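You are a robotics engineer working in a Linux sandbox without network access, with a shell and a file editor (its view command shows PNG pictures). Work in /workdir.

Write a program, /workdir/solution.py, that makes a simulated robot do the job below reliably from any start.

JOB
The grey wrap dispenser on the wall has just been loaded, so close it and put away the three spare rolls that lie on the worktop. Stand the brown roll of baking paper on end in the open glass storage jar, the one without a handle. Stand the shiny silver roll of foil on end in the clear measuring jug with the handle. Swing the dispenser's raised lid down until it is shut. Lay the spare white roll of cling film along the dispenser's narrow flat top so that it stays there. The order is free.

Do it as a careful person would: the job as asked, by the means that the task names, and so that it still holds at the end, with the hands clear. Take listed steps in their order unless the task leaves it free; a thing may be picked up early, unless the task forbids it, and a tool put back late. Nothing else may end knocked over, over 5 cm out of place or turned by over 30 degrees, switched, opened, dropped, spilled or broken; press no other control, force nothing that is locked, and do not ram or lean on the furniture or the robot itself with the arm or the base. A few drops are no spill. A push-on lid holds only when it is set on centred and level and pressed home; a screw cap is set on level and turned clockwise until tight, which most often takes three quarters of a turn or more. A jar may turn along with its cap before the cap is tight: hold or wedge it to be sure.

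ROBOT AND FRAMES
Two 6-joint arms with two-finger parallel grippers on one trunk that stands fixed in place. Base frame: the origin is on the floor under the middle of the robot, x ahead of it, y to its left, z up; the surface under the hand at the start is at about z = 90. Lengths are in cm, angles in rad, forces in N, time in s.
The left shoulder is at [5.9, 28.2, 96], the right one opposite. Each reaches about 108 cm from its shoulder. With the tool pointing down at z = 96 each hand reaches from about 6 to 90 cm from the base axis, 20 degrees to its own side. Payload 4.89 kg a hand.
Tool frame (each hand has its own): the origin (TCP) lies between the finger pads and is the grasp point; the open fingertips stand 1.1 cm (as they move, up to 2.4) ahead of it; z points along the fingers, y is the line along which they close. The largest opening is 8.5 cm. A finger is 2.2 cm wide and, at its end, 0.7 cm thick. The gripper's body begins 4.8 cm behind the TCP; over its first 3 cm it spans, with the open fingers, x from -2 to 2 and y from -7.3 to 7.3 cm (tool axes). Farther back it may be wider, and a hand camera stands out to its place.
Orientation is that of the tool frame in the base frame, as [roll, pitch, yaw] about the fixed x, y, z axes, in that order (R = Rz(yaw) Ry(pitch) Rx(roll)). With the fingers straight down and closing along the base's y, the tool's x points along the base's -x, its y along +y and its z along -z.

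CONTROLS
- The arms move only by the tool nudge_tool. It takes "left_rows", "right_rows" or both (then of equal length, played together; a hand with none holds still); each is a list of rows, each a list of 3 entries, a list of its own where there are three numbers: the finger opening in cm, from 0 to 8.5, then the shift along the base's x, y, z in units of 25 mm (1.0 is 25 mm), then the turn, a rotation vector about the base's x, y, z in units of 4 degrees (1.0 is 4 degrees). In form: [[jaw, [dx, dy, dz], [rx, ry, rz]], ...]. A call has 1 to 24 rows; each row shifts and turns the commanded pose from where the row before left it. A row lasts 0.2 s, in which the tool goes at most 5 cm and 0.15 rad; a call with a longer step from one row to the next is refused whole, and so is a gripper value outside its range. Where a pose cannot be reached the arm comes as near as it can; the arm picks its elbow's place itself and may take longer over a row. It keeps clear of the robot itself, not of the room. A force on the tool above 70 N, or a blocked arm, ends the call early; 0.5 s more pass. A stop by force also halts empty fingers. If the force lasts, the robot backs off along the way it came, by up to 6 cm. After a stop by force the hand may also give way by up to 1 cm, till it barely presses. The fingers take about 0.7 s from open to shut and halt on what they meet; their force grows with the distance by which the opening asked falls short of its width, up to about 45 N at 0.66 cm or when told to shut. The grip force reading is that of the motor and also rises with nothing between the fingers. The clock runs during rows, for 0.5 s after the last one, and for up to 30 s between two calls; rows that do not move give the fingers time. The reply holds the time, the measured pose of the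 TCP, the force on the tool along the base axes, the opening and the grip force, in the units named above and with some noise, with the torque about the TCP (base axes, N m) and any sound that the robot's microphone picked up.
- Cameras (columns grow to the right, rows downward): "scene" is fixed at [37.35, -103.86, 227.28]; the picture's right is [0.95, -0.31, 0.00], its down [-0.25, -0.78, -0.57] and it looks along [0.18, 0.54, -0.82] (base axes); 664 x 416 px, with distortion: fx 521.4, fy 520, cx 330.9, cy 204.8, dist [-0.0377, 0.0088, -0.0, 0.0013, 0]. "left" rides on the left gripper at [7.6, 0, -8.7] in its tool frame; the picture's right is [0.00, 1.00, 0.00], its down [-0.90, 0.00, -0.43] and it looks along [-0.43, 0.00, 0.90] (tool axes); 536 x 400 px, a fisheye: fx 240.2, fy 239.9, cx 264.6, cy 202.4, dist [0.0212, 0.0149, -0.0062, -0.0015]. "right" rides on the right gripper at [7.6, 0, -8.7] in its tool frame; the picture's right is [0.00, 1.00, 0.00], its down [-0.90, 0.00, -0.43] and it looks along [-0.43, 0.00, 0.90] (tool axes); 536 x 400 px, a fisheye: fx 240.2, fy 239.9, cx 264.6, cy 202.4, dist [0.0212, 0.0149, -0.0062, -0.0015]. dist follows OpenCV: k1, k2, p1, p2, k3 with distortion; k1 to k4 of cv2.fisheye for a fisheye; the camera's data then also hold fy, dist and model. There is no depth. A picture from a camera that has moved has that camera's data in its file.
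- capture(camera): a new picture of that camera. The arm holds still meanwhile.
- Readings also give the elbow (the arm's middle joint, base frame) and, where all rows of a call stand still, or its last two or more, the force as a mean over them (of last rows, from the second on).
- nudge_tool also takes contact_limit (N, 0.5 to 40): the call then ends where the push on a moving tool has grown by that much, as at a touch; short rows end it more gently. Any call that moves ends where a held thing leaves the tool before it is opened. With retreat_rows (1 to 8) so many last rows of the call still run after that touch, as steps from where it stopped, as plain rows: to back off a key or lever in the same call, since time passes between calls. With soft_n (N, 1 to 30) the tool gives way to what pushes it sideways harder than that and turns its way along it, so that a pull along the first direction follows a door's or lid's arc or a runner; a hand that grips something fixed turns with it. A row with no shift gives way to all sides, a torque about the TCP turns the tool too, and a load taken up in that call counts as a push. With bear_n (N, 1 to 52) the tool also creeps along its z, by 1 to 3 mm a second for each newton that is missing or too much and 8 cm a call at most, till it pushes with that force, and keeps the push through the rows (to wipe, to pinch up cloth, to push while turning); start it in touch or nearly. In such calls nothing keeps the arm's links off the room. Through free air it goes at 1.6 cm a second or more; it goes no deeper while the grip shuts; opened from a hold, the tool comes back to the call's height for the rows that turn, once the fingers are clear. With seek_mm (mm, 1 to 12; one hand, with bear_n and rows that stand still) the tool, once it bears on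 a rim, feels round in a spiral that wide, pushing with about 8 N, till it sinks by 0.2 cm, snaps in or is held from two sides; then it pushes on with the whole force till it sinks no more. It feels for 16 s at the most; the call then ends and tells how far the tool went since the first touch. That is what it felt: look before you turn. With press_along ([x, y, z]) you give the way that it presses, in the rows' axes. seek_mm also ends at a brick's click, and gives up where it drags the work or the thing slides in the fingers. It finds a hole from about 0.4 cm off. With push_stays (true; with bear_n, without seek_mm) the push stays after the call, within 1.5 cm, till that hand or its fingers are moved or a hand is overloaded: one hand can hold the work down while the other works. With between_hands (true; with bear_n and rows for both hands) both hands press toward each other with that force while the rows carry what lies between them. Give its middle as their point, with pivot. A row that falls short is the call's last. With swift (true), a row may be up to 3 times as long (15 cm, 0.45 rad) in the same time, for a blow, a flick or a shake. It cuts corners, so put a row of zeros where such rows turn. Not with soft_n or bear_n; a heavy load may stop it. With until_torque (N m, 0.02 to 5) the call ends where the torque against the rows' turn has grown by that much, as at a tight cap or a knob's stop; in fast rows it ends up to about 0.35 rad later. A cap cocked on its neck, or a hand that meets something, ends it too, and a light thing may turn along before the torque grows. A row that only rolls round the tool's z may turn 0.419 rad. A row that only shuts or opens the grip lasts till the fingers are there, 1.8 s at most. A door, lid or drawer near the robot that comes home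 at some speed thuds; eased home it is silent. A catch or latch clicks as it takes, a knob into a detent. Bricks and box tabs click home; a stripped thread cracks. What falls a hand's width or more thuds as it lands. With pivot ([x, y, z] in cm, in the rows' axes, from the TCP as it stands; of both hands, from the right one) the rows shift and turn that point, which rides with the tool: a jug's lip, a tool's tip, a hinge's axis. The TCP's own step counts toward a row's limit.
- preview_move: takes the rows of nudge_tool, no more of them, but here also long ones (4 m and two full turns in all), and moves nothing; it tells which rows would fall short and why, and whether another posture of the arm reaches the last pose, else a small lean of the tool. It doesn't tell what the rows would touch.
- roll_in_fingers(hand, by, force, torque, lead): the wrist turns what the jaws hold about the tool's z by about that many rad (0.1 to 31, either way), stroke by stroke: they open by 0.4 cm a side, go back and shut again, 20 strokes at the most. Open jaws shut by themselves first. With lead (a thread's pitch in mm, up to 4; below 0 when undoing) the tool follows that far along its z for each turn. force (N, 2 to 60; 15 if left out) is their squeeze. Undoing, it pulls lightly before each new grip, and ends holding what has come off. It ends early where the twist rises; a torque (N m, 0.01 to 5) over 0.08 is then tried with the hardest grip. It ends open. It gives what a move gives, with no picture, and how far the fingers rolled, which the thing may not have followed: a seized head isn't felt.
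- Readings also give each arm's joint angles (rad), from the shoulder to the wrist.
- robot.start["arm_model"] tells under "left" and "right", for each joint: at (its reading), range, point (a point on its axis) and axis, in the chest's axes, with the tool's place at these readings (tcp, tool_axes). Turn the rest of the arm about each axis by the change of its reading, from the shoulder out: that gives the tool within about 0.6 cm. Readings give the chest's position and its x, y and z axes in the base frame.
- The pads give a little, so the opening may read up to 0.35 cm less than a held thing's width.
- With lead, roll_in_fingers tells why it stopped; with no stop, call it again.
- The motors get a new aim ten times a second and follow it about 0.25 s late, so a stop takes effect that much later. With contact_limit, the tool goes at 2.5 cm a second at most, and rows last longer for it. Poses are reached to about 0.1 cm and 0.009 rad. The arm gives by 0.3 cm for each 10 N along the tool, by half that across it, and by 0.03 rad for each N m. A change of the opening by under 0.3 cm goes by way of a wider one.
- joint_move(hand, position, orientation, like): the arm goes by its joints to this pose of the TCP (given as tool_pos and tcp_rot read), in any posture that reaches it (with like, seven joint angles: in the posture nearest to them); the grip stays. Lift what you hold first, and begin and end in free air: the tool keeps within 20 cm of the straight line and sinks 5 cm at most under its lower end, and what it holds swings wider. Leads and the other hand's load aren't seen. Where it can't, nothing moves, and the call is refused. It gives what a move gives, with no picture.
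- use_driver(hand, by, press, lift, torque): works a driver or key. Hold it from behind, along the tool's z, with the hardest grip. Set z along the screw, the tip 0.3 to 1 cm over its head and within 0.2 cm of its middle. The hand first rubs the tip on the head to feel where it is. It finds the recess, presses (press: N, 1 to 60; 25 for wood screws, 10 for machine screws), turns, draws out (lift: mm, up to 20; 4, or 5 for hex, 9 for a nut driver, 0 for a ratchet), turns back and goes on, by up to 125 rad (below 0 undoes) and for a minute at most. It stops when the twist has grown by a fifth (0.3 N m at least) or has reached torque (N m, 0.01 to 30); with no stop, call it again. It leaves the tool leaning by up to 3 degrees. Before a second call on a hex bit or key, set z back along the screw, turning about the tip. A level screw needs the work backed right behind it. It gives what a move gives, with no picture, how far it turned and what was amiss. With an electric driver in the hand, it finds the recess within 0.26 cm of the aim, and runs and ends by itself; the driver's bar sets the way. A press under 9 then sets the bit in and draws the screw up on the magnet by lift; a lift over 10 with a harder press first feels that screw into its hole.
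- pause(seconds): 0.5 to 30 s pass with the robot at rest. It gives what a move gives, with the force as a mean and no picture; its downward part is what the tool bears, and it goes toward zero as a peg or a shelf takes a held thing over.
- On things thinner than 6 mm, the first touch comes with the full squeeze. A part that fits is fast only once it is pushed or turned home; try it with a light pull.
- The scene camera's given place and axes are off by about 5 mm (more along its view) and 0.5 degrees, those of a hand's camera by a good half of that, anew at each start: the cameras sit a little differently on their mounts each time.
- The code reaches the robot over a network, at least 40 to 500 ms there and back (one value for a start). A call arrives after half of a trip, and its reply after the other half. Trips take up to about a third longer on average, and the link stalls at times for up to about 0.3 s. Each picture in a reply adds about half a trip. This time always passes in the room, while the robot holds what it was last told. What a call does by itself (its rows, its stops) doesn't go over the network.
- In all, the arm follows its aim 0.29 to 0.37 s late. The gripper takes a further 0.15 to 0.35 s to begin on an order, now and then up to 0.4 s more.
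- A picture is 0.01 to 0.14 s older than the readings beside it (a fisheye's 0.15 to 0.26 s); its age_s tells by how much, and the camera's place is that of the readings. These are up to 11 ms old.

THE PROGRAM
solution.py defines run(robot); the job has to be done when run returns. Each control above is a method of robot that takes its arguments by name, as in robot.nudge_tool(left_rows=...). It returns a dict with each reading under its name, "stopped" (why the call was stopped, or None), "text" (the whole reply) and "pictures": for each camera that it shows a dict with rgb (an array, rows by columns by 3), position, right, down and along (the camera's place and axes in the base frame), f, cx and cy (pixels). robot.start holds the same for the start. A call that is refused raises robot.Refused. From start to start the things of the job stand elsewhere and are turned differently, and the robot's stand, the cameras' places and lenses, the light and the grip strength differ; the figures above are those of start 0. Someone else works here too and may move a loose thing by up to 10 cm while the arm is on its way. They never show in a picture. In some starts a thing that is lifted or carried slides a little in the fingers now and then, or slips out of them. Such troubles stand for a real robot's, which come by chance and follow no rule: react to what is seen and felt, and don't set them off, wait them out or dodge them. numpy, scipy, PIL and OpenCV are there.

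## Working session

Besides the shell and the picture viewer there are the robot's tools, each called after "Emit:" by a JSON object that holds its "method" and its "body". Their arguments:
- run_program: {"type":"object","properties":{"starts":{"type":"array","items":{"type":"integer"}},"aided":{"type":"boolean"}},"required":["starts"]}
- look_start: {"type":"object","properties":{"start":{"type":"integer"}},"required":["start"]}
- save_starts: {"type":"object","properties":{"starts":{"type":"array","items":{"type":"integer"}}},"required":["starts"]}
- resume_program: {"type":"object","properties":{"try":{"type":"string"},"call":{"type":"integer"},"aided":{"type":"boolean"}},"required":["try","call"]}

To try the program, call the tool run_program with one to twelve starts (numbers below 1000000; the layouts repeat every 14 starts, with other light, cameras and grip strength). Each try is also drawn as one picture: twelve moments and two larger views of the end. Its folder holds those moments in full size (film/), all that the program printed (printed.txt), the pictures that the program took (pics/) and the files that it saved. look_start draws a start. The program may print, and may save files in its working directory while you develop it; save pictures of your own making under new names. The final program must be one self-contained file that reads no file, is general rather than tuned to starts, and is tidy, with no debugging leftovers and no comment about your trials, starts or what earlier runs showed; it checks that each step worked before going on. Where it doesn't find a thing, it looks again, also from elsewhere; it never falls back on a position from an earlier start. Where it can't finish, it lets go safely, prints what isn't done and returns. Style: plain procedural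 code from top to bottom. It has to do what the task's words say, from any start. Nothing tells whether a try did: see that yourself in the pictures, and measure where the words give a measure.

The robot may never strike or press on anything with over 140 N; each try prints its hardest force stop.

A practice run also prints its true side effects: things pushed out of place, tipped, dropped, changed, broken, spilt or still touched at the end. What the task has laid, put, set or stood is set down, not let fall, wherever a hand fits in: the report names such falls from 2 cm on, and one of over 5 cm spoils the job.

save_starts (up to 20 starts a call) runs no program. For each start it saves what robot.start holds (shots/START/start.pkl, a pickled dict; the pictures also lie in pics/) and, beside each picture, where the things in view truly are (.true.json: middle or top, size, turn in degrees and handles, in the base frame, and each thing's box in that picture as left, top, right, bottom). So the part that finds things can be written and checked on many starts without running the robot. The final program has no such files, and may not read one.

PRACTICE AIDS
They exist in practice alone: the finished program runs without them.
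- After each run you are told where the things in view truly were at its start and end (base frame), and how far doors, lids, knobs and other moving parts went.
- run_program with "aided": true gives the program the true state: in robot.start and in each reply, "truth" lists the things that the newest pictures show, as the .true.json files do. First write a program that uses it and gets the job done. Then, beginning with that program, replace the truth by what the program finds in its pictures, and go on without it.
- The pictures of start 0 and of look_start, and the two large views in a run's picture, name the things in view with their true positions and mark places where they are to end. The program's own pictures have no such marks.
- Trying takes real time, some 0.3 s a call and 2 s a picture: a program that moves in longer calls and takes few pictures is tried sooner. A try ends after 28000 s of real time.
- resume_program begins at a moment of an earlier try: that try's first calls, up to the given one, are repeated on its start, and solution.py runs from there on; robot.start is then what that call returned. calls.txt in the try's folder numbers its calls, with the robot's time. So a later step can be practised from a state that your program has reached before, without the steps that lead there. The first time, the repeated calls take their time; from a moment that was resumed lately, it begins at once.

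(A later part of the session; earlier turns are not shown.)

View /tmp/sc0.png

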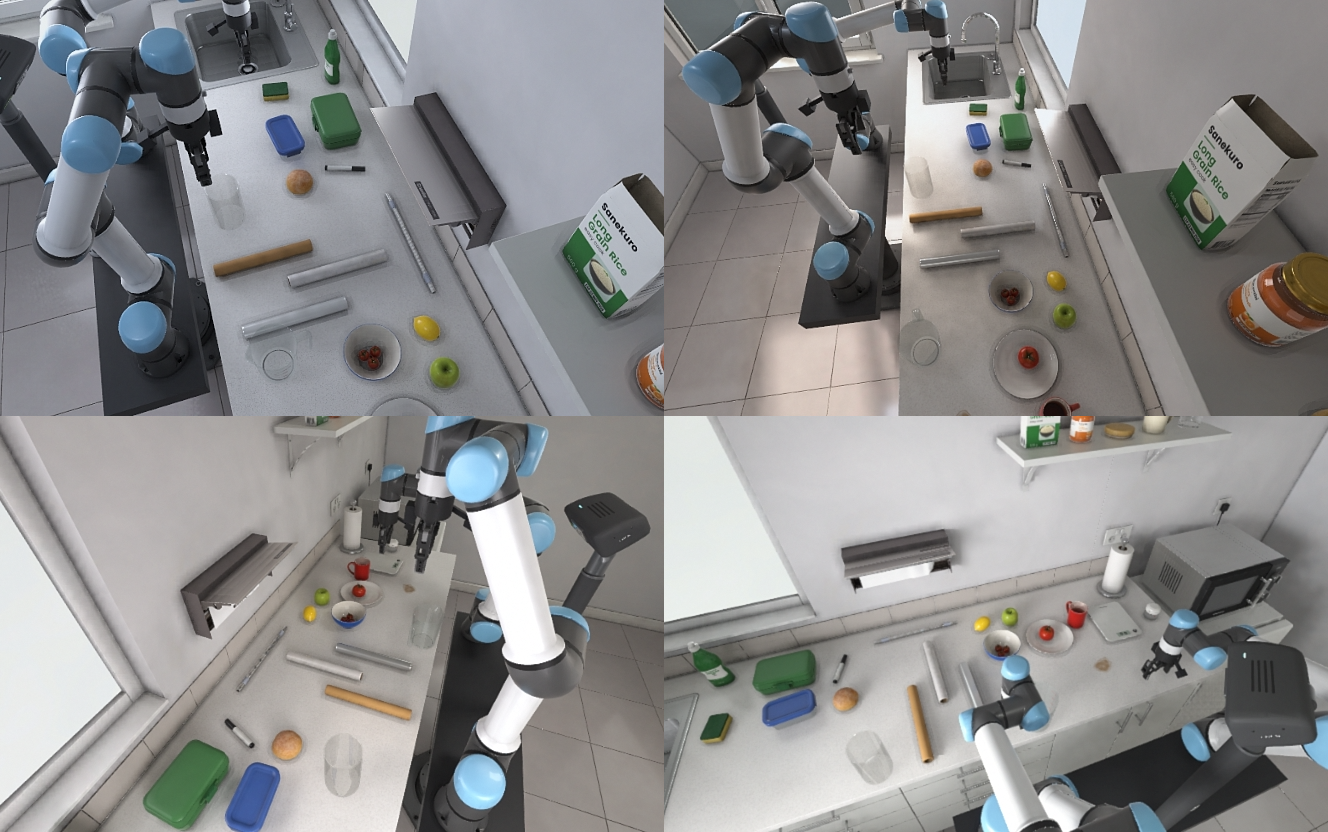

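View /tmp/sc4.png

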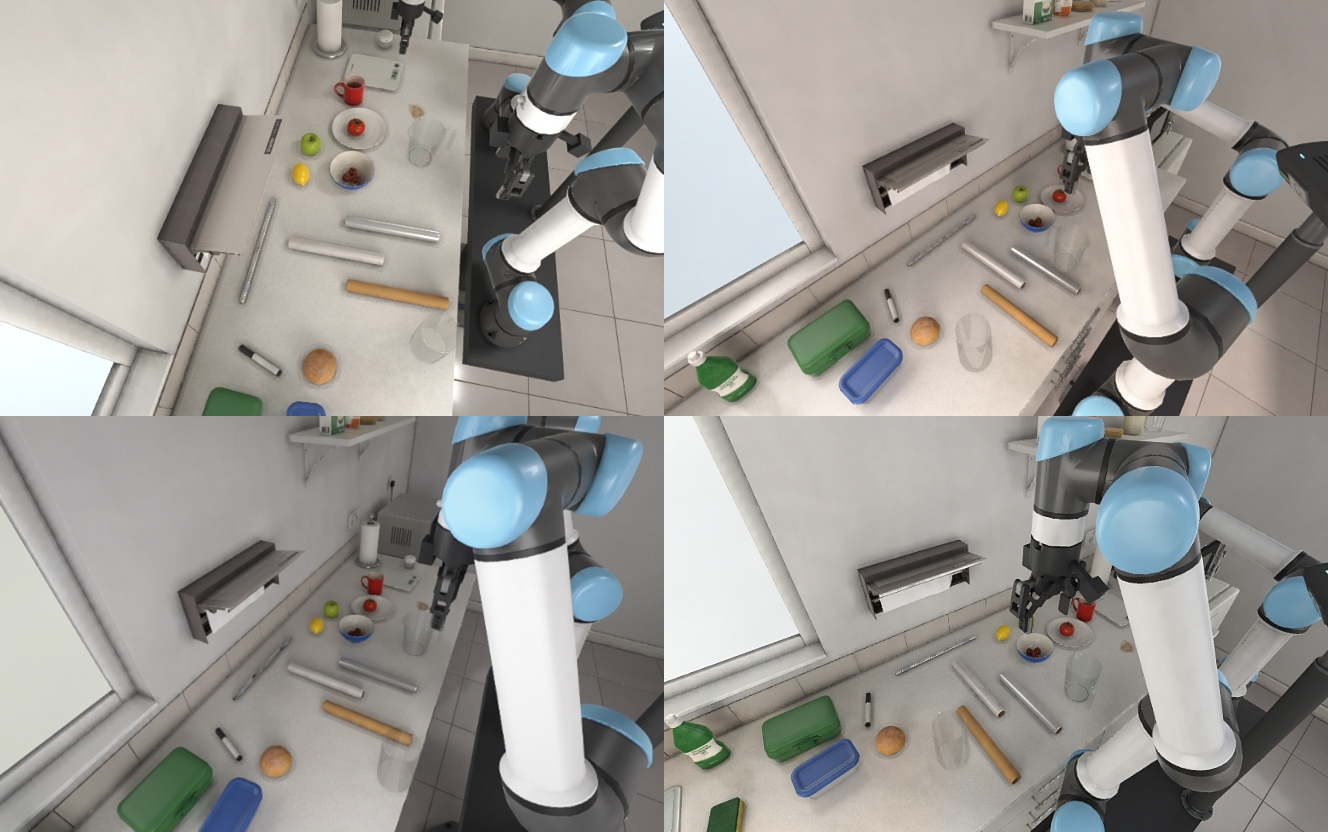

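View /tmp/sc8.png

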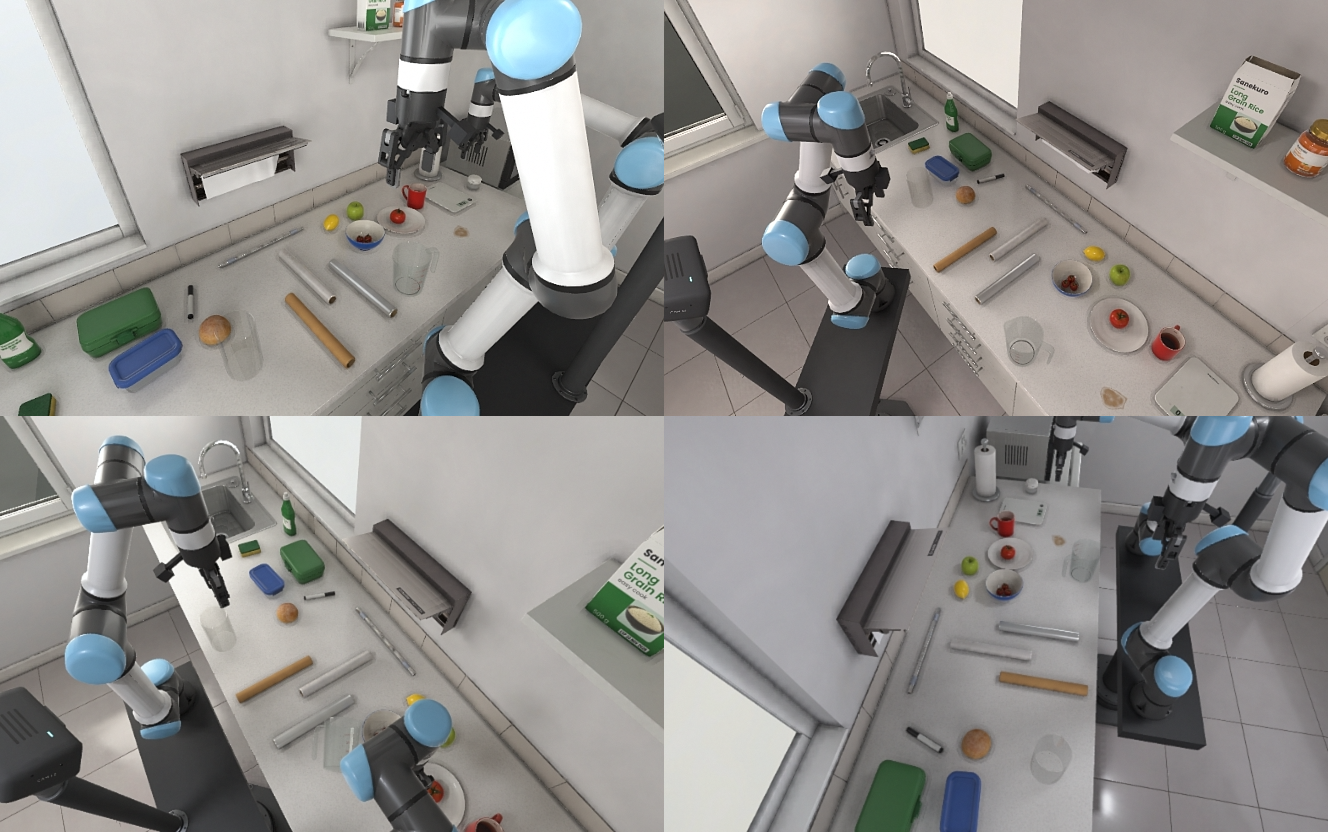

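Emit:
{"method": "look_start", "body": {"start": 11}}

```text
t: 0.0
left_tool_pos: [32.91, 20.53, 147.97]
left_tcp_rot: [-3.141, 0.0, -3.142]
left_wrist_force: [-0.1, -0.1, -0.5]
left_ft_torque: [-0.04, 0.0, -0.01]
left_grip_width: 8.52
left_finger_force: 0.0
left_joint angles: [0.272, 0.04, 0.0, 0.496, 0.536, 1.571, 0.272]
left_elbow: [7.5, 40.94, 138.17]
right_tool_pos: [51.26, -28.18, 122.94]
right_tcp_rot: [-3.141, 0.0, -3.141]
right_wrist_force: [-0.1, -0.1, 0.7]
right_ft_torque: [0.02, 0.01, -0.03]
right_grip_width: 8.51
right_finger_force: 0.0
right_joint angles: [0.009, -0.066, 0.0, 1.412, 1.346, 1.571, 0.009]
right_elbow: [3.31, -41.4, 138.27]
chest position: [-0.0, 0.0, 95.99]
chest axes: [[1.0, 0.0, 0.0], [0.0, 1.0, 0.0], [0.0, 0.0, 1.0]]
pictures: runs/002_start11/pics/000_scene.png, runs/002_start11/pics/000_right.png, runs/002_start11/pics/000_left.png
```

Emit:
{"method": "save_starts", "body": {"starts": [14,15,16,17,18,19,20,21,22,23,24,25,26,27,31,33,39,45,47,53]}}

```text
shots/14: start.pkl, pics/000_scene.true.json, pics/000_right.true.json, pics/000_left.true.json
shots/15: start.pkl, pics/000_scene.true.json, pics/000_right.true.json, pics/000_left.true.json
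shots/16: start.pkl, pics/000_scene.true.json, pics/000_right.true.json, pics/000_left.true.json
shots/17: start.pkl, pics/000_scene.true.json, pics/000_right.true.json, pics/000_left.true.json
shots/18: start.pkl, pics/000_scene.true.json, pics/000_right.true.json, pics/000_left.true.json
start 19: the simulator could not run this start; take another
shots/20: start.pkl, pics/000_scene.true.json, pics/000_right.true.json, pics/000_left.true.json
shots/21: start.pkl, pics/000_scene.true.json, pics/000_right.true.json, pics/000_left.true.json
shots/22: start.pkl, pics/000_scene.true.json, pics/000_right.true.json, pics/000_left.true.json
shots/23: start.pkl, pics/000_scene.true.json, pics/000_right.true.json, pics/000_left.true.json
shots/24: start.pkl, pics/000_scene.true.json, pics/000_right.true.json, pics/000_left.true.json
shots/25: start.pkl, pics/000_scene.true.json, pics/000_right.true.json, pics/000_left.true.json
shots/26: start.pkl, pics/000_scene.true.json, pics/000_right.true.json, pics/000_left.true.json
shots/27: start.pkl, pics/000_scene.true.json, pics/000_right.true.json, pics/000_left.true.json
shots/31: start.pkl, pics/000_scene.true.json, pics/000_right.true.json, pics/000_left.true.json
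start 33: the simulator could not run this start; take another
shots/39: start.pkl, pics/000_scene.true.json, pics/000_right.true.json, pics/000_left.true.json
shots/45: start.pkl, pics/000_scene.true.json, pics/000_right.true.json, pics/000_left.true.json
start 47: the simulator could not run this start; take another
shots/53: start.pkl, pics/000_scene.true.json, pics/000_right.true.json, pics/000_left.true.json
```

View /workdir/runs/002_start11/pics/000_scene.png

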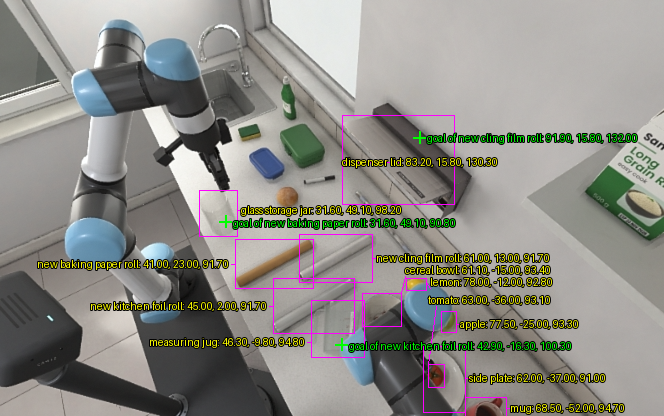

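```bash
cd /workdir; python3 -c "
import pickle,json,glob,os
import numpy as np
for s in sorted([int(x) for x in os.listdir('shots')],key=lambda s:(s%14,s)):
    if not os.path.exists(f'shots/{s}/start.pkl'): continue
    d=pickle.load(open(f'shots/{s}/start.pkl','rb'))
    T={}
    for f in glob.glob(f'shots/{s}/pics/*.true.json'):
        for t in json.load(open(f))['things']: T[t['name']]=t
    p=d['pictures']['scene']
    print(s,s%14,d['left_tool_pos'],d['right_tool_pos'],'cam',p['position'],p['f'],'jar',T['glass storage jar']['centre'],'jug',T['measuring jug']['centre'],T['measuring jug']['tilt'],T['measuring jug']['yaw'],T['new baking paper roll']['centre'])
"
python3 -c "
from PIL import Image
im=Image.new('RGB',(536*3,400*2))
for i,(s,c) in enumerate([(11,'left'),(11,'right'),(3,'left'),(10,'left'),(7,'left'),(7,'right')]):
    im.paste(Image.open(f'/workdir/shots/{s}/pics/000_{c}.png'),((i%3)*536,(i//3)*400))
im.save(f'/tmp/a.png')
"
```

```text
0 0 [51.27, 28.2, 122.95] [32.56, -34.49, 147.98] cam [  37.35 -103.86  227.28] 521.4 jar [34.4, -8.7, 98.2] jug [38.4, -58.7, 97.2] 0 7.0 [41.0, -27.0, 91.7]
14 0 [51.28, 28.2, 122.95] [31.41, -35.55, 147.96] cam [  7.21 -84.21 180.34] 313.2 jar [34.4, -8.7, 98.2] jug [38.4, -58.7, 97.2] 0 7.0 [41.0, -27.0, 91.7]
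1 1 [51.28, 28.2, 122.95] [29.66, -37.0, 147.99] cam [  53.59 -102.66  201.84] 331.7 jar [36.1, -6.2, 98.2] jug [36.1, -72.7, 97.2] 0 95.0 [46.0, -22.0, 91.7]
15 1 [51.25, 28.18, 122.9] [31.81, -35.17, 147.98] cam [ 53.21 -92.52 210.57] 338.2 jar [36.1, -6.2, 98.2] jug [36.1, -72.7, 97.2] 0 95.0 [46.0, -22.0, 91.7]
2 2 [32.01, 21.93, 148.0] [51.29, -28.19, 122.96] cam [ 26.44  91.76 186.18] 335.5 jar [40.0, 50.1, 98.2] jug [29.5, -14.4, 97.2] 0 64.0 [41.0, 23.0, 91.7]
16 2 [32.1, 21.82, 147.99] [51.27, -28.21, 122.96] cam [ 26.65  91.28 186.91] 335.3 jar [40.0, 50.1, 98.2] jug [29.5, -14.4, 97.2] 0 64.0 [41.0, 23.0, 91.7]
3 3 [33.82, 28.41, 97.61] [32.71, -28.59, 96.42] cam [-20.2   53.15 200.46] 346.5 jar [34.6, 74.0, 98.2] jug [35.2, 19.1, 97.5] 3 0.0 [46.0, 58.0, 91.7]
17 3 [33.81, 28.42, 97.62] [32.7, -28.6, 96.42] cam [-21.19  45.81 201.65] 351.9 jar [34.6, 74.0, 98.2] jug [35.2, 19.1, 97.5] 3 0.0 [46.0, 58.0, 91.7]
31 3 [33.82, 28.43, 97.61] [32.72, -28.58, 96.42] cam [-38.42  66.32 228.81] 451.7 jar [34.6, 74.0, 98.2] jug [35.2, 19.1, 97.5] 3 0.0 [46.0, 58.0, 91.7]
45 3 [33.82, 28.41, 97.61] [32.72, -28.6, 96.44] cam [-24.86  57.91 192.75] 346.7 jar [34.6, 74.0, 98.2] jug [35.2, 19.1, 97.5] 3 0.0 [46.0, 58.0, 91.7]
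4 4 [30.47, 36.36, 148.01] [51.22, -28.18, 122.94] cam [ 52.95  83.09 207.74] 408.5 jar [30.6, 55.4, 98.2] jug [37.1, -10.0, 97.2] 0 -161.0 [41.0, 43.0, 91.7]
18 4 [30.78, 36.09, 148.01] [51.28, -28.19, 122.95] cam [-18.04  83.75 223.81] 430.0 jar [30.6, 55.4, 98.2] jug [37.1, -10.0, 97.2] 0 -161.0 [41.0, 43.0, 91.7]
6 6 [31.75, 22.27, 147.98] [51.26, -28.19, 122.91] cam [ 11.04  73.07 185.41] 315.9 jar [42.1, 46.5, 98.2] jug [42.6, -2.4, 97.2] 0 1.0 [41.0, 28.0, 91.7]
20 6 [28.58, 26.24, 150.31] [51.28, -28.2, 122.92] cam [  9.58  72.74 184.73] 316.5 jar [42.1, 46.5, 98.2] jug [42.6, -2.4, 97.2] 0 1.0 [41.0, 28.0, 91.7]
7 7 [35.98, 14.55, 147.98] [34.88, -17.05, 148.0] cam [ 32.71  62.98 180.  ] 328.7 jar [37.4, 14.8, 98.2] jug [45.7, -40.4, 97.2] 0 -151.0 [51.0, 3.0, 91.7]
21 7 [51.27, 28.19, 122.98] [34.87, -17.0, 147.97] cam [ 56.35 -94.33 176.37] 345.3 jar [37.4, 14.8, 98.2] jug [45.7, -40.4, 97.2] 0 -151.0 [51.0, 3.0, 91.7]
8 8 [26.95, 39.01, 147.97] [51.28, -28.18, 122.93] cam [ -2.7   71.8  181.76] 314.2 jar [43.9, 53.0, 98.2] jug [36.7, 5.0, 97.2] 0 149.0 [41.0, 43.0, 91.7]
22 8 [32.29, 34.74, 148.01] [51.25, -28.16, 122.94] cam [ 18.55  84.14 186.39] 330.0 jar [43.9, 53.0, 98.2] jug [36.7, 5.0, 97.2] 0 149.0 [41.0, 43.0, 91.7]
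9 9 [25.92, 39.73, 147.99] [51.25, -28.19, 122.94] cam [ -7.2   84.64 176.03] 343.0 jar [49.7, 69.7, 98.2] jug [40.6, 12.2, 97.2] 0 -108.0 [46.0, 48.0, 91.7]
23 9 [28.66, 37.77, 147.99] [51.29, -28.15, 122.92] cam [  9.22  70.89 203.65] 342.0 jar [49.7, 69.7, 98.2] jug [40.6, 12.2, 97.2] 0 -108.0 [46.0, 48.0, 91.7]
10 10 [26.27, 28.56, 150.01] [51.29, -28.18, 122.95] cam [ 61.18 -30.36 218.8 ] 386.9 jar [17.5, 85.6, 98.2] jug [66.5, 19.4, 97.2] 0 -24.0 [41.0, 59.4, 91.7]
24 10 [29.84, 36.88, 148.0] [51.27, -28.18, 122.98] cam [ 56.53 -25.35 223.28] 382.7 jar [17.5, 85.6, 98.2] jug [66.5, 19.4, 97.2] 0 -24.0 [41.0, 59.4, 91.7]
11 11 [32.91, 20.53, 147.97] [51.26, -28.18, 122.94] cam [ 25.88 -36.99 208.19] 355.2 jar [31.6, 49.1, 98.2] jug [46.3, -9.8, 94.8] 86 140.0 [41.0, 23.0, 91.7]
25 11 [30.97, 23.38, 148.0] [51.27, -28.19, 122.97] cam [ 12.52  91.02 173.97] 313.0 jar [31.6, 49.1, 98.2] jug [46.3, -9.8, 94.8] 86 140.0 [41.0, 23.0, 91.7]
39 11 [32.99, 20.52, 148.0] [51.28, -28.19, 122.94] cam [ 27.96 127.62 194.41] 473.1 jar [31.6, 49.1, 98.2] jug [46.3, -9.8, 94.8] 86 140.0 [41.0, 23.0, 91.7]
53 11 [33.04, 20.32, 148.02] [51.28, -28.21, 122.95] cam [ 54.75  78.58 203.4 ] 373.5 jar [31.6, 49.1, 98.2] jug [46.3, -9.8, 94.8] 86 140.0 [41.0, 23.0, 91.7]
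12 12 [26.95, 39.04, 147.99] [51.25, -28.18, 122.91] cam [ 51.07 102.62 202.61] 356.0 jar [41.8, 74.5, 98.2] jug [36.8, -5.7, 97.2] 0 36.0 [46.0, 48.0, 91.7]
26 12 [27.74, 38.44, 147.97] [51.28, -28.2, 122.92] cam [ 15.75  97.79 193.48] 310.9 jar [41.8, 74.5, 98.2] jug [36.8, -5.7, 97.2] 0 36.0 [46.0, 48.0, 91.7]
13 13 [51.28, 28.18, 122.95] [29.29, -37.3, 147.99] cam [  19.1  -105.87  188.62] 314.3 jar [51.6, 9.9, 98.2] jug [47.1, -79.6, 97.2] 0 143.0 [51.0, -27.0, 91.7]
27 13 [51.26, 28.19, 122.9] [31.72, -35.24, 147.99] cam [ -19.33 -122.8   195.08] 433.9 jar [51.6, 9.9, 98.2] jug [47.1, -79.6, 97.2] 0 143.0 [51.0, -27.0, 91.7]
```

View /tmp/a.png

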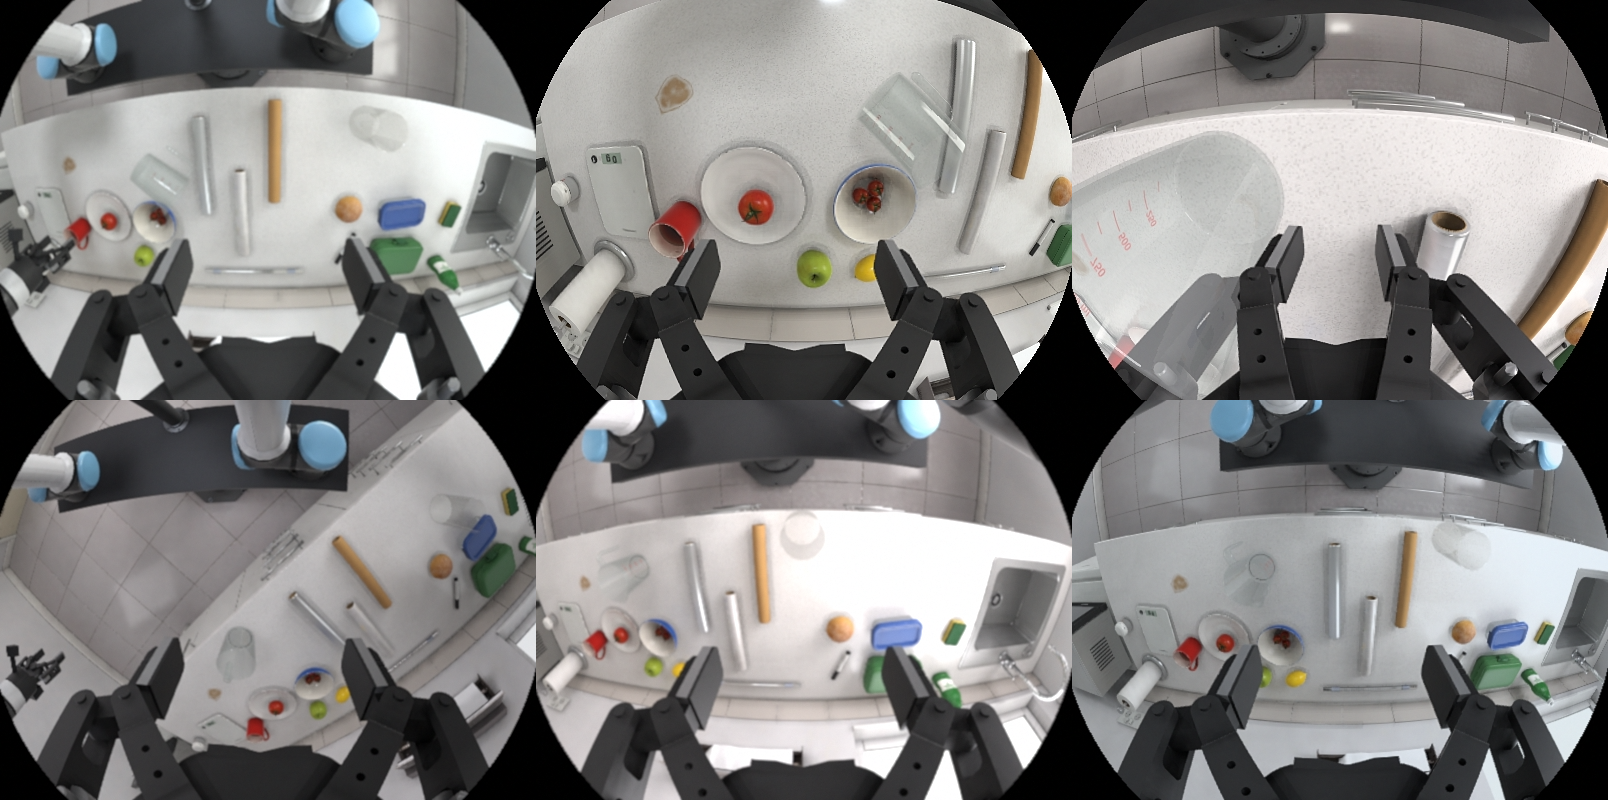

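```bash
mkdir -p /workdir/dev; cd /workdir/dev; cat > k0.py <<'E'
import pickle,numpy as np
from scipy.spatial.transform import Rotation as Rot
np.set_printoptions(precision=3,suppress=True,linewidth=160)
for s in [0,7]:
  d=pickle.load(open(f'../shots/{s}/start.pkl','rb'))
  for h in ['left','right']:
    m=d['arm_model'][h]
    P=np.array(m['point'],float);A=np.array(m['axis'],float);tcp=np.array(m['tcp']);R=np.array(m['tool_axes']).T
    for i in range(7):
        if i==2: continue
        r=Rot.from_rotvec(-m['at'][i]*A[i]/np.linalg.norm(A[i])).as_matrix()
        p=P[i].copy()
        P[i+1:]=(P[i+1:]-p)@r.T+p;A[i+1:]=A[i+1:]@r.T;tcp=r@(tcp-p)+p;R=r@R
    print(h);print(np.c_[P,A]);print(tcp);print(R)
d=pickle.load(open(f'../shots/3/start.pkl','rb'));print(d['text'])
E
python3 k0.py
```

```text
left
[[ 6.    42.     0.     0.     0.    -1.   ]
 [ 6.003 28.199  0.    -0.     1.     0.   ]
 [ 6.003 28.199  0.     0.     0.     0.   ]
 [ 6.003 41.295 42.503 -0.     1.     0.   ]
 [ 6.014 41.301 81.702  0.    -1.    -0.   ]
 [ 6.017 28.601 81.702  1.     0.    -0.   ]
 [16.019 18.602 81.702 -0.     1.    -0.   ]]
[16.02   4.402 81.702]
[[-1. -0.  0.]
 [-0. -0. -1.]
 [ 0. -1.  0.]]
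right
[[  6.    -42.      0.      0.      0.      1.   ]
 [  6.    -28.203   0.      0.      1.      0.   ]
 [  6.    -28.203   0.      0.      0.      0.   ]
 [  6.001 -41.3    42.5     0.      1.     -0.   ]
 [  6.013 -41.303  81.703  -0.     -1.     -0.   ]
 [  6.002 -28.597  81.703  -1.      0.      0.   ]
 [ 16.009 -18.598  81.704   0.      1.      0.   ]]
[16.01  -4.398 81.704]
[[-1.  0.  0.]
 [ 0. -0.  1.]
 [ 0.  1.  0.]]
left
[[ 6.    42.     0.     0.     0.    -1.   ]
 [ 6.002 28.202  0.    -0.     1.     0.   ]
 [ 6.002 28.202  0.     0.     0.     0.   ]
 [ 5.999 41.302 42.501 -0.     1.     0.   ]
 [ 5.995 41.297 81.702  0.    -1.    -0.   ]
 [ 6.003 28.601 81.702  1.     0.    -0.   ]
 [16.001 18.6   81.697 -0.     1.    -0.   ]]
[16.     4.39  81.707]
[[-1. -0.  0.]
 [-0. -0. -1.]
 [ 0. -1.  0.]]
right
[[  6.    -42.      0.      0.      0.      1.   ]
 [  5.997 -28.202   0.     -0.      1.      0.   ]
 [  5.997 -28.202   0.      0.      0.      0.   ]
 [  6.006 -41.303  42.5    -0.      1.     -0.   ]
 [  6.006 -41.305  81.697   0.     -1.      0.   ]
 [  6.002 -28.605  81.697  -1.     -0.      0.   ]
 [ 16.002 -18.603  81.696  -0.      1.     -0.   ]]
[15.999 -4.403 81.696]
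[[-1.  0. -0.]
 [-0.  0.  1.]
 [ 0.  1. -0.]]
t: 0.0
left_tool_pos: [33.82, 28.41, 97.61]
left_tcp_rot: [-3.131, 0.045, -3.138]
left_wrist_force: [1.2, -1.4, 4.4]
left_ft_torque: [-0.59, -0.11, 0.06]
left_grip_width: 4.57
left_finger_force: 0.1
left_joint angles: [-0.002, -0.508, 0.0, 2.384, 1.922, 1.56, 0.002]
left_elbow: [-14.77, 41.34, 133.23]
right_tool_pos: [32.71, -28.59, 96.42]
right_tcp_rot: [-3.141, 0.0, -3.142]
right_wrist_force: [-0.3, -0.4, 1.1]
right_ft_torque: [-0.02, -0.01, -0.04]
right_grip_width: 8.5
right_finger_force: 0.0
right_joint angles: [0.0, -0.499, 0.0, 2.4, 1.901, 1.571, 0.0]
right_elbow: [-14.47, -41.41, 133.16]
chest position: [-0.0, -0.01, 96.0]
chest axes: [[1.0, -0.0001, 0.0], [0.0001, 1.0, 0.0], [0.0, 0.0, 1.0]]
```

```bash
cd /workdir/dev; cat > kin.py <<'E'
import numpy as np
from scipy.spatial.transform import Rotation as Rot
UP=np.array([0,0,1.])
LIM=np.array([[-2.96706, 2.96706], [-1.65806, 1.95477], [0.03491, 2.86234], [-1.15192, 4.76475], [-2.96706, 2.96706], [-3.05433, 3.05433]])
def rot(v): return Rot.from_rotvec(v).as_matrix()
def fk(hand,q):
    s=1 if hand=='left' else -1
    er=np.array([np.cos(q[0]),-np.sin(q[0]),0]);el=np.array([np.sin(q[0]),np.cos(q[0]),0])
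    b=np.array([6,42,96.])
    e=b+42.5*(np.sin(q[1])*er+np.cos(q[1])*UP)
    w1=e+39.2*(np.sin(q[1]+q[2])*er+np.cos(q[1]+q[2])*UP)
    th=q[1]+q[2]-q[3]
    u=np.cos(th)*er-np.sin(th)*UP; v=np.cross(u,el)
    w=w1-13.4*el+10*u
    z=-np.cos(q[4])*el-np.sin(q[4])*v
    k=np.cross(z,-u)
    x=-np.cos(q[5])*u-np.sin(q[5])*k
    p=w+24.2*z
    M=np.array([1,s,1.])
    x=x*M;z=z*M
    return p*M,np.c_[x,np.cross(z,x),z]
def ik(hand,p,R):
    s=1 if hand=='left' else -1
    M=np.array([1,s,1.]);z=R[:,2]*M;x=R[:,0]*M
    w=p*M-24.2*z-np.array([6,42,96.])
    r=np.hypot(w[0],w[1])
    if r<13.5: return []
    out=[]
    a=np.arctan2(-w[1],w[0]);d=np.arcsin(13.4/r)
    for q1 in (a-d,a+d-np.pi):
        q1=(q1+np.pi)%(2*np.pi)-np.pi
        er=np.array([np.cos(q1),-np.sin(q1),0]);el=np.array([np.sin(q1),np.cos(q1),0])
        c=np.cross(z,el);n=np.linalg.norm(c)
        if n<1e-6: continue
        for sg in(1,-1):
            u=sg*c/n;v=np.cross(u,el)
            q5=np.arctan2(-z@v,-z@el)
            k=np.cross(z,-u);q6=np.arctan2(-x@k,-x@u)
            th=np.arctan2(-u[2],u@er)
            w1=w-10*u;X=w1@er;Z=w1[2]
            c3=(X*X+Z*Z-42.5**2-39.2**2)/(2*42.5*39.2)
            if abs(c3)>1: continue
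            q3=np.arccos(c3);q2=np.arctan2(X,Z)-np.arctan2(39.2*np.sin(q3),42.5+39.2*c3)
            q4=(q2+q3-th+1.3)%(2*np.pi)-1.3
            q=np.array([q1,q2,q3,q4,q5,q6])
            if np.all(q>LIM[:,0]) and np.all(q<LIM[:,1]): out.append(q)
    return out
if __name__=='__main__':
    import pickle
    np.set_printoptions(precision=3,suppress=True,linewidth=160)
    for s in (0,3,7):
        d=pickle.load(open(f'../shots/{s}/start.pkl','rb'))
        for h in('left','right'):
            q=np.delete(d[h+'_joint angles'],2);p,R=fk(h,q)
            R2=Rot.from_euler('xyz',d[h+'_tcp_rot']).as_matrix()
            print(p-d[h+'_tool_pos'],np.abs(R-R2).max(),q,ik(h,p,R))
E
python3 kin.py
cat > k1.py <<'E'
from kin import *
np.set_printoptions(precision=2,suppress=True,linewidth=160)
L={0:(91.9,-34.3,0),1:(96.9,-29.3,0),2:(91.9,15.8,0),3:(96.9,50.7,0),4:(91.9,35.8,0),7:(101.9,-4.3,0),9:(96.9,40.8,0),10:(82.1,90.3,45),13:(101.9,-34.3,0)}
for s,(x,y,yaw) in L.items():
    n=np.array([np.cos(np.radians(yaw)),np.sin(np.radians(yaw)),0]);a=np.cross(UP,n)
    for off,bs in ((0,[0]),(0,[-30,-15,0,15,30]),(8,[-30,-15,0,15,30]),(13,[-45,-30,-15,0,15,30,45])):
        best=None
        for phi in range(70,-1,-5):
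            for hand in('left','right'):
              for o in {-off,0,off}:
                for b in bs:
                  for cam in(1,-1):
                    f=np.radians(phi);B=np.radians(b)
                    m=np.cos(f)*n-np.sin(f)*UP;yt=cam*(np.sin(f)*n+np.cos(f)*UP)
                    z=np.cos(B)*m+np.sin(B)*a
                    R=np.c_[np.cross(yt,z),yt,z];p=np.array([x,y,133.9])+o*a-1.2*z
                    for q in ik(hand,p,R):
                        if q[2]>0.15 and best is None: best=(phi,hand,o,b,cam,q)
            if best:break
        print(s,off,len(bs),best)
E
python3 k1.py
```

```text
[ 0.018 -0.003 -0.005] 0.0005926537417618599 [ 0.009 -0.066  1.412  1.346  1.571  0.009] [array([ 0.009, -0.066,  1.412,  1.346,  1.571,  0.009]), array([-2.559, -1.204,  0.791, -0.413,  1.571, -2.559]), array([-2.559, -1.277,  1.412,  3.277, -1.571,  0.583])]
[ 0.014  0.025 -0.057] 0.001993764311512261 [-0.23  -0.126  0.648  0.52   1.571 -0.23 ] [array([-0.23 , -0.126,  0.648,  0.52 ,  1.571, -0.23 ]), array([-2.36 , -0.495,  0.649,  3.296, -1.572,  0.781])]
[ 0.025 -0.016  0.031] 0.0009825444219214302 [-0.002 -0.508  2.384  1.922  1.56   0.002] [array([-0.002, -0.508,  2.384,  1.922,  1.56 ,  0.002])]
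[ 0.034 -0.015 -0.012] 0.00040734639894142617 [ 0.    -0.499  2.4    1.901  1.571  0.   ] [array([ 0.   , -0.499,  2.4  ,  1.901,  1.571,  0.   ])]
[ 0.057 -0.001 -0.008] 0.0009995947034508038 [0.405 0.26  0.202 0.463 1.571 0.405] [array([0.405, 0.26 , 0.202, 0.463, 1.571, 0.405]), array([-2.065, -0.453,  0.201,  2.889, -1.57 ,  1.077])]
[-0.007  0.001 -0.017] 0.0005983905625975356 [0.354 0.155 0.356 0.511 1.571 0.354] [array([0.354, 0.155, 0.356, 0.511, 1.571, 0.354]), array([-2.07 , -0.496,  0.356,  3.001, -1.571,  1.072])]
0 0 1 (50, 'right', 0, 0, 1, array([-0.08,  0.65,  0.47,  1.81,  1.52,  1.51]))
0 0 5 (55, 'right', 0, 15, 1, array([-0.17,  0.79,  0.16,  1.52,  1.21,  1.42]))
0 8 5 (55, 'right', -8, 0, 1, array([-0.19,  0.79,  0.15,  1.54,  1.46,  1.41]))
0 13 7 (55, 'right', 0, 15, 1, array([-0.17,  0.79,  0.16,  1.52,  1.21,  1.42]))
1 0 1 (40, 'right', 0, 0, 1, array([-0.01,  0.74,  0.42,  2.04,  1.56,  1.56]))
1 0 5 (45, 'right', 0, 15, 1, array([-0.1 ,  0.84,  0.2 ,  1.8 ,  1.24,  1.5 ]))
1 8 5 (45, 'right', -8, 0, 1, array([-0.12,  0.81,  0.24,  1.83,  1.49,  1.49]))
1 13 7 (45, 'right', 0, 15, 1, array([-0.1 ,  0.84,  0.2 ,  1.8 ,  1.24,  1.5 ]))
2 0 1 (45, 'left', 0, 0, 1, array([ 0.18,  0.78,  0.29,  1.85,  1.7 , -1.44]))
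2 0 5 (50, 'left', 0, -30, 1, array([ 0.  ,  0.75,  0.37,  1.82,  1.05, -1.57]))
2 8 5 (55, 'left', 8, -30, 1, array([-0.11,  0.82,  0.16,  1.54,  0.99, -1.68]))
2 13 7 (55, 'left', 13, -30, 1, array([-0.18,  0.8 ,  0.19,  1.51,  0.95, -1.75]))
3 0 1 (45, 'left', 0, 0, 1, array([-0.3 ,  0.84,  0.18,  1.78,  1.36, -1.79]))
3 0 5 (45, 'left', 0, 0, 1, array([-0.3 ,  0.84,  0.18,  1.78,  1.36, -1.79]))
3 8 5 (45, 'left', -8, -15, 1, array([-0.28,  0.84,  0.19,  1.74,  1.12, -1.79]))
3 13 7 (45, 'left', 0, 0, 1, array([-0.3 ,  0.84,  0.18,  1.78,  1.36, -1.79]))
4 0 1 (50, 'left', 0, 0, 1, array([-0.1 ,  0.64,  0.48,  1.82,  1.5 , -1.65]))
4 0 5 (55, 'left', 0, -15, 1, array([-0.19,  0.79,  0.16,  1.51,  1.2 , -1.74]))
4 8 5 (55, 'left', -8, -30, 1, array([-0.16,  0.8 ,  0.19,  1.52,  0.96, -1.73]))
4 13 7 (55, 'left', 0, -15, 1, array([-0.19,  0.79,  0.16,  1.51,  1.2 , -1.74]))
7 0 1 None
7 0 5 None
7 8 5 (20, 'right', -8, 15, 1, array([0.13, 0.96, 0.3 , 2.48, 1.43, 1.62]))
7 13 7 (25, 'right', -13, 0, 1, array([-2.64, -1.13,  0.15,  1.08, -1.12,  1.8 ]))
9 0 1 (45, 'left', 0, 0, 1, array([-0.17,  0.8 ,  0.27,  1.84,  1.45, -1.69]))
9 0 5 (45, 'left', 0, -15, 1, array([-0.26,  0.82,  0.22,  1.76,  1.13, -1.77]))
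9 8 5 (45, 'left', -8, -15, 1, array([-0.15,  0.81,  0.24,  1.81,  1.21, -1.68]))
9 13 7 (45, 'left', 0, -15, 1, array([-0.26,  0.82,  0.22,  1.76,  1.13, -1.77]))
10 0 1 (45, 'left', 0, 0, 1, array([-0.7 ,  0.78,  0.3 ,  1.86,  1.63, -1.51]))
10 0 5 (50, 'left', 0, -30, 1, array([-0.87,  0.82,  0.22,  1.7 ,  0.99, -1.65]))
10 8 5 (50, 'left', 0, -30, 1, array([-0.87,  0.82,  0.22,  1.7 ,  0.99, -1.65]))
10 13 7 (50, 'left', 0, -45, 1, array([-0.94,  0.87,  0.2 ,  1.63,  0.69, -1.76]))
13 0 1 (30, 'right', 0, 0, 1, array([-0.08,  0.82,  0.41,  2.28,  1.5 ,  1.53]))
13 0 5 (30, 'right', 0, -15, 1, array([0.01, 0.93, 0.22, 2.19, 1.84, 1.58]))
13 8 5 (35, 'right', -8, 0, 1, array([-0.18,  0.89,  0.21,  2.06,  1.42,  1.46]))
13 13 7 (35, 'right', -13, 0, 1, array([-0.25,  0.91,  0.18,  2.03,  1.37,  1.43]))
```

```bash
cd /workdir; cat > dev/base.py <<'E'
import time
def pose(r,h): return np.array(r[h+'_tool_pos']),Rot.from_euler('xyz',r[h+'_tcp_rot']).as_matrix()
def joints(r,h): return np.delete(r[h+'_joint angles'],2)
def unit(v): return np.array(v,float)/np.linalg.norm(v)
def play(robot,r,h,poses,jaw,**kw):
    p,R=pose(r,h);rows=[]
    for P,Q in poses:
        rows.append([jaw,list((P-p)/2.5),list(Rot.from_matrix(Q@R.T).as_rotvec()/np.radians(4))]);p,R=P,Q
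    for i in range(0,len(rows),24):
        r=robot.nudge_tool(**{h+'_rows':rows[i:i+24]},**kw)
        if r['stopped']: print('STOP',r['stopped']);break
    return r
def line(robot,r,h,P,Q,jaw,step=4,**kw):
    p,R=pose(r,h);v=Rot.from_matrix(Q@R.T).as_rotvec()
    n=int(max(np.linalg.norm(P-p)/step,np.linalg.norm(v)/0.12))+1
    return play(robot,r,h,[(p+(P-p)*i/n,rot(v*i/n)@R) for i in range(1,n+1)],jaw,**kw)
def jmove(robot,r,h,P,Q):
    q0=joints(r,h);S=ik(h,np.array(P,float),Q)
    q=min(S,key=lambda q:np.abs(q-q0).sum())
    return robot.joint_move(hand=h,position=list(map(float,P)),orientation=list(Rot.from_matrix(Q).as_euler('xyz')),like=list(np.insert(q,2,0)))
def frame(z,y):
    z=unit(z);y=unit(y-z*(z@np.array(y,float)));return np.c_[np.cross(y,z),y,z]
E
cat > dev/e1.py <<'E'
def run(robot):
    r=robot.start;h='right'
    Y=np.array([0,1.,0])
    t=time.time()
    for P,z in [([55,-34,135],[1,0,-1]),([62,-34,140],[1,0,-0.5]),([62,-34,122],[1,0,-0.3])]:
        r=line(robot,r,h,np.array(P,float),frame(z,Y),8.5)
        print(r['text'],list(r['pictures']),time.time()-t)
    r=robot.capture(camera='right');print(r['text'],list(r['pictures']),time.time()-t)
    for P,z,y in [([70,-62,130],[1,1,-1.2],[-1,1,0]),([68,-8,130],[1,-1,-1.2],[1,1,0]),([45,-9,125],[0,0,-1],Y),([45,-55,125],[0,0,-1],Y),([50,-37,115],[0,0,-1],Y)]:
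        r=line(robot,r,h,np.array([55,-34,130.]),frame([1,0,-2],Y),8.5)
        r=jmove(robot,r,h,P,frame(z,np.array(y,float)))
        print(r['text'],list(r['pictures']),time.time()-t)
        r=robot.capture(camera='right')
    r=line(robot,r,h,np.array([50,-10,125.]),frame([0,0,-1],Y),3.4)
    r=jmove(robot,r,'left',[50,15,132],frame([0,-1,-0.5],np.array([1.,0,0])))
    r=robot.capture(camera='left')
    r=line(robot,r,h,np.array([50,-10,125.]),frame([0,0,-1],unit([1,0,0])),3.4)
    r=robot.capture(camera='left')
E
cat > dev/mk.sh <<'E'
#!/bin/bash
cd /workdir/dev; (sed '/^if __name__/,$d' kin.py; cat base.py $1) > ../solution.py
E
chmod +x dev/mk.sh; dev/mk.sh e1.py
```

```text
(no output)
```

Emit:
{"method": "run_program", "body": {"starts": [0], "aided": true}}

```text
start 0: the program crashed; ended at 6 s after 4 calls; force stops 0; side effects: none; picture: runs/004_start0/film.png
truly, at the start (base frame, cm): new baking paper roll middle [41.0, -27.0, 91.7], turned -176.0 degrees; glass storage jar middle [34.4, -8.7, 98.2], turned -93.0 degrees; new kitchen foil roll middle [45.0, -48.0, 91.7], turned -178.0 degrees; measuring jug middle [38.4, -58.7, 97.2], turned 7.0 degrees; dispenser lid middle [83.2, -34.3, 130.3], turned to 101.7 degrees (shut 0.0, open 102.0); new cling film roll middle [61.0, -37.0, 91.7], turned 0.0 degrees; dispenser top top [91.9, -34.3, 132.0], turned -90.0 degrees; lid middle [59.0, 15.0, 95.9], turned -84.0 degrees; food box middle [59.0, 15.0, 93.0], turned -84.0 degrees; sponge middle [62.0, 41.0, 91.6]; lunch box catch middle [70.3, 18.3, 94.4], turned to 0.0 degrees (shut 0.0, open 90.0); lunch box lid middle [77.7, 18.0, 96.7], turned to -0.0 degrees (shut 0.0, open 105.0); lunch box middle [78.0, 18.0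, 92.1], turned -92.0 degrees; washing-up liquid middle [85.0, 43.0, 101.2], turned -85.0 degrees; bread roll middle [59.0, -3.0, 92.3]
truly, at the end (base frame, cm): new baking paper roll middle [41.0, -27.0, 91.7], turned -176.0 degrees; glass storage jar middle [34.4, -8.7, 98.2], turned -93.0 degrees; new kitchen foil roll middle [45.0, -48.0, 91.7], turned -178.0 degrees; measuring jug middle [38.4, -58.7, 97.2], turned 7.0 degrees; dispenser lid middle [83.2, -34.3, 130.3], turned to 101.7 degrees (shut 0.0, open 102.0); new cling film roll middle [61.0, -37.0, 91.7], turned 0.0 degrees; dispenser top top [91.9, -34.3, 132.0], turned -90.0 degrees; cling film sheet middle [90.8, -33.1, 124.0]; foil flap middle [91.1, -34.3, 116.3], turned to -0.0 degrees (shut 0.0, open 60.0); steel axle middle [91.8, -34.3, 120.6], turned -90.0 degrees; steel axle middle [91.8, -34.3, 126.6], turned -90.0 degrees; lid middle [59.0, 15.0, 95.9], turned -84.0 degrees; food box middle [59.0, 15.0, 93.0], turned -84.0 degrees; sponge middle [62.0, 41.0, 91.6]; lunch box catch middle [70.3, 18.3, 94.4], turned to 0.0 degrees (shut 0.0, open 90.0); lunch box lid middle [77.7, 18.0, 96.7], turned to -0.0 degrees (shut 0.0, open 105.0)
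truly, parts that move: dispenser lid turns from 0 (shut) to 102 (open) degrees: 101.7 at the start, 101.7 to 101.7 on the way, 101.7 at the end; lunch box catch turns from 0 (shut) to 90 (open) degrees: 0 at the start, 0 to 0 on the way, 0 at the end; lunch box lid turns from 0 (shut) to 105 (open) degrees: -0 at the start, -0 to -0 on the way, -0 at the end; foil flap turns from 0 (shut) to 60 (open) degrees: -0 at the start, -0 to -0 on the way, -0 at the end
ow a turn about the tool's z of: [3.142, -2.793]
chest position: [-0.01, 0.01, 95.98]
chest axes: [[1.0, 0.0, 0.0001], [0.0, 1.0, -0.0001], [-0.0001, 0.0001, 1.0]] [] 2.3222124576568604
t: 3.7
left_tool_pos: [51.26, 28.21, 122.96]
left_tcp_rot: [-3.142, 0.0, -3.141]
left_wrist_force: [0.9, -0.2, 0.6]
left_ft_torque: [0.0, -0.01, -0.01]
left_grip_width: 8.52
left_finger_force: 0.1
left_joint angles: [0.009, -0.066, 0.0, 1.412, 1.346, 1.571, 0.009]
left_elbow: [2.98, 41.36, 138.25]
right_tool_pos: [62.29, -34.01, 139.85]
right_tcp_rot: [-3.136, 1.111, -3.14]
right_wrist_force: [0.3, 0.3, 0.3]
right_ft_torque: [0.04, 0.01, -0.01]
right_grip_width: 8.51
right_finger_force: 0.0
right_joint angles: [-0.157, -0.25, 0.0, 1.707, 2.564, 1.433, -0.072]
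right_elbow: [-4.3, -39.89, 137.23]
right joints allow a turn about the tool's z of: [3.142, -2.967]
chest position: [-0.01, -0.0, 95.98]
chest axes: [[1.0, 0.0, 0.0001], [0.0, 1.0, 0.0], [-0.0001, 0.0, 1.0]] [] 3.877307653427124
t: 5.5
left_tool_pos: [51.28, 28.2, 122.95]
left_tcp_rot: [-3.142, 0.0, -3.141]
left_wrist_force: [0.4, 1.0, -0.9]
left_ft_torque: [-0.03, 0.04, -0.02]
left_grip_width: 8.52
left_finger_force: 0.0
left_joint angles: [0.009, -0.066, 0.0, 1.412, 1.346, 1.571, 0.009]
left_elbow: [2.98, 41.36, 138.25]
right_tool_pos: [62.01, -34.15, 122.18]
right_tcp_rot: [-3.138, 1.285, -3.137]
right_wrist_force: [0.2, 0.1, -0.3]
right_ft_torque: [0.0, 0.02, 0.03]
right_grip_width: 8.51
right_finger_force: 0.0
right_joint angles: [-0.176, -0.152, 0.0, 2.217, 3.344, 1.4, -0.052]
right_elbow: [-0.09, -40.1, 137.9]
right joints allow a turn about the tool's z of: [2.967, -2.967]
chest position: [0.01, -0.0, 95.98]
chest axes: [[1.0, 0.0, -0.0001], [0.0, 1.0, 0.0], [0.0001, 0.0, 1.0]] [] 5.655913829803467
taken ['right'] 8.524222612380981
Traceback (most recent call last):
  File "solution.py", line 79, in run
    r=line(robot,r,h,np.array([55,-34,130.]),frame([1,0,-2],Y),8.5)
  File "solution.py", line 61, in line
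    p,R=pose(r,h);v=Rot.from_matrix(Q@R.T).as_rotvec()
        ~~~~^^^^^
  File "solution.py", line 49, in pose
    def pose(r,h): return np.array(r[h+'_tool_pos']),Rot.from_euler('xyz',r[h+'_tcp_rot']).as_matrix()
                                   ~^^^^^^^^^^^^^^^
KeyError: 'right_tool_pos'
```

```bash
cd /workdir; sed -i "s/r=robot.capture(camera='right');print(r\['text'\],list(r\['pictures'\]),time.time()-t)/c=robot.capture(camera='right');print(c.keys())/; s/r=robot.capture/robot.capture/; s/print(r\['text'\],list(r\['pictures'\]),time.time()-t)/print(r['t'],pose(r,h)[0],time.time()-t);robot.capture(camera='right')/" dev/e1.py; python3 - <<'E'
s=open('/workdir/dev/e1.py').read()
s=s.replace("        robot.capture(camera='right')\n    r=line","    r=line").replace("    c=robot.capture(camera='right');print(c.keys())\n","")
s=s.replace("print(r['t'],pose(r,h)[0],time.time()-t);","print(r['t'],pose(r,h)[0],time.time()-t);r=robot.pause(seconds=0.5);print(pose(r,h)[0]);")
open('/workdir/dev/e1.py','w').write(s);print(s)
E
dev/mk.sh e1.py; cat runs/004_start0/calls.txt; ls runs/004_start0 runs/004_start0/*
```

```text
def run(robot):
    r=robot.start;h='right'
    Y=np.array([0,1.,0])
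    t=time.time()
    for P,z in [([55,-34,135],[1,0,-1]),([62,-34,140],[1,0,-0.5]),([62,-34,122],[1,0,-0.3])]:
        r=line(robot,r,h,np.array(P,float),frame(z,Y),8.5)
        print(r['t'],pose(r,h)[0],time.time()-t);r=robot.pause(seconds=0.5);print(pose(r,h)[0]);robot.capture(camera='right')
    for P,z,y in [([70,-62,130],[1,1,-1.2],[-1,1,0]),([68,-8,130],[1,-1,-1.2],[1,1,0]),([45,-9,125],[0,0,-1],Y),([45,-55,125],[0,0,-1],Y),([50,-37,115],[0,0,-1],Y)]:
        r=line(robot,r,h,np.array([55,-34,130.]),frame([1,0,-2],Y),8.5)
        r=jmove(robot,r,h,P,frame(z,np.array(y,float)))
        print(r['t'],pose(r,h)[0],time.time()-t);r=robot.pause(seconds=0.5);print(pose(r,h)[0]);robot.capture(camera='right')
    r=line(robot,r,h,np.array([50,-10,125.]),frame([0,0,-1],Y),3.4)
    r=jmove(robot,r,'left',[50,15,132],frame([0,-1,-0.5],np.array([1.,0,0])))
    robot.capture(camera='left')
    r=line(robot,r,h,np.array([50,-10,125.]),frame([0,0,-1],unit([1,0,0])),3.4)
    robot.capture(camera='left')

1 2.2 s nudge_tool
2 3.7 s nudge_tool
3 5.5 s nudge_tool
4 5.7 s capture
runs/004_start0/calls.txt
runs/004_start0/film.png
runs/004_start0/printed.txt
runs/004_start0/solution.py

runs/004_start0:
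calls.txt
film
film.png
pics
printed.txt
solution.py

runs/004_start0/film:
00_0s.png
01_0s.png
02_0s.png
03_6s.png
04_6s.png
05_6s.png
06_6s.png
07_6s.png
08_6s.png
09_6s.png
10_6s.png
11_6s.png

runs/004_start0/pics:
000_left.json
000_left.png
000_right.json
000_right.png
000_scene.json
000_scene.png
005_right.json
005_right.png
```

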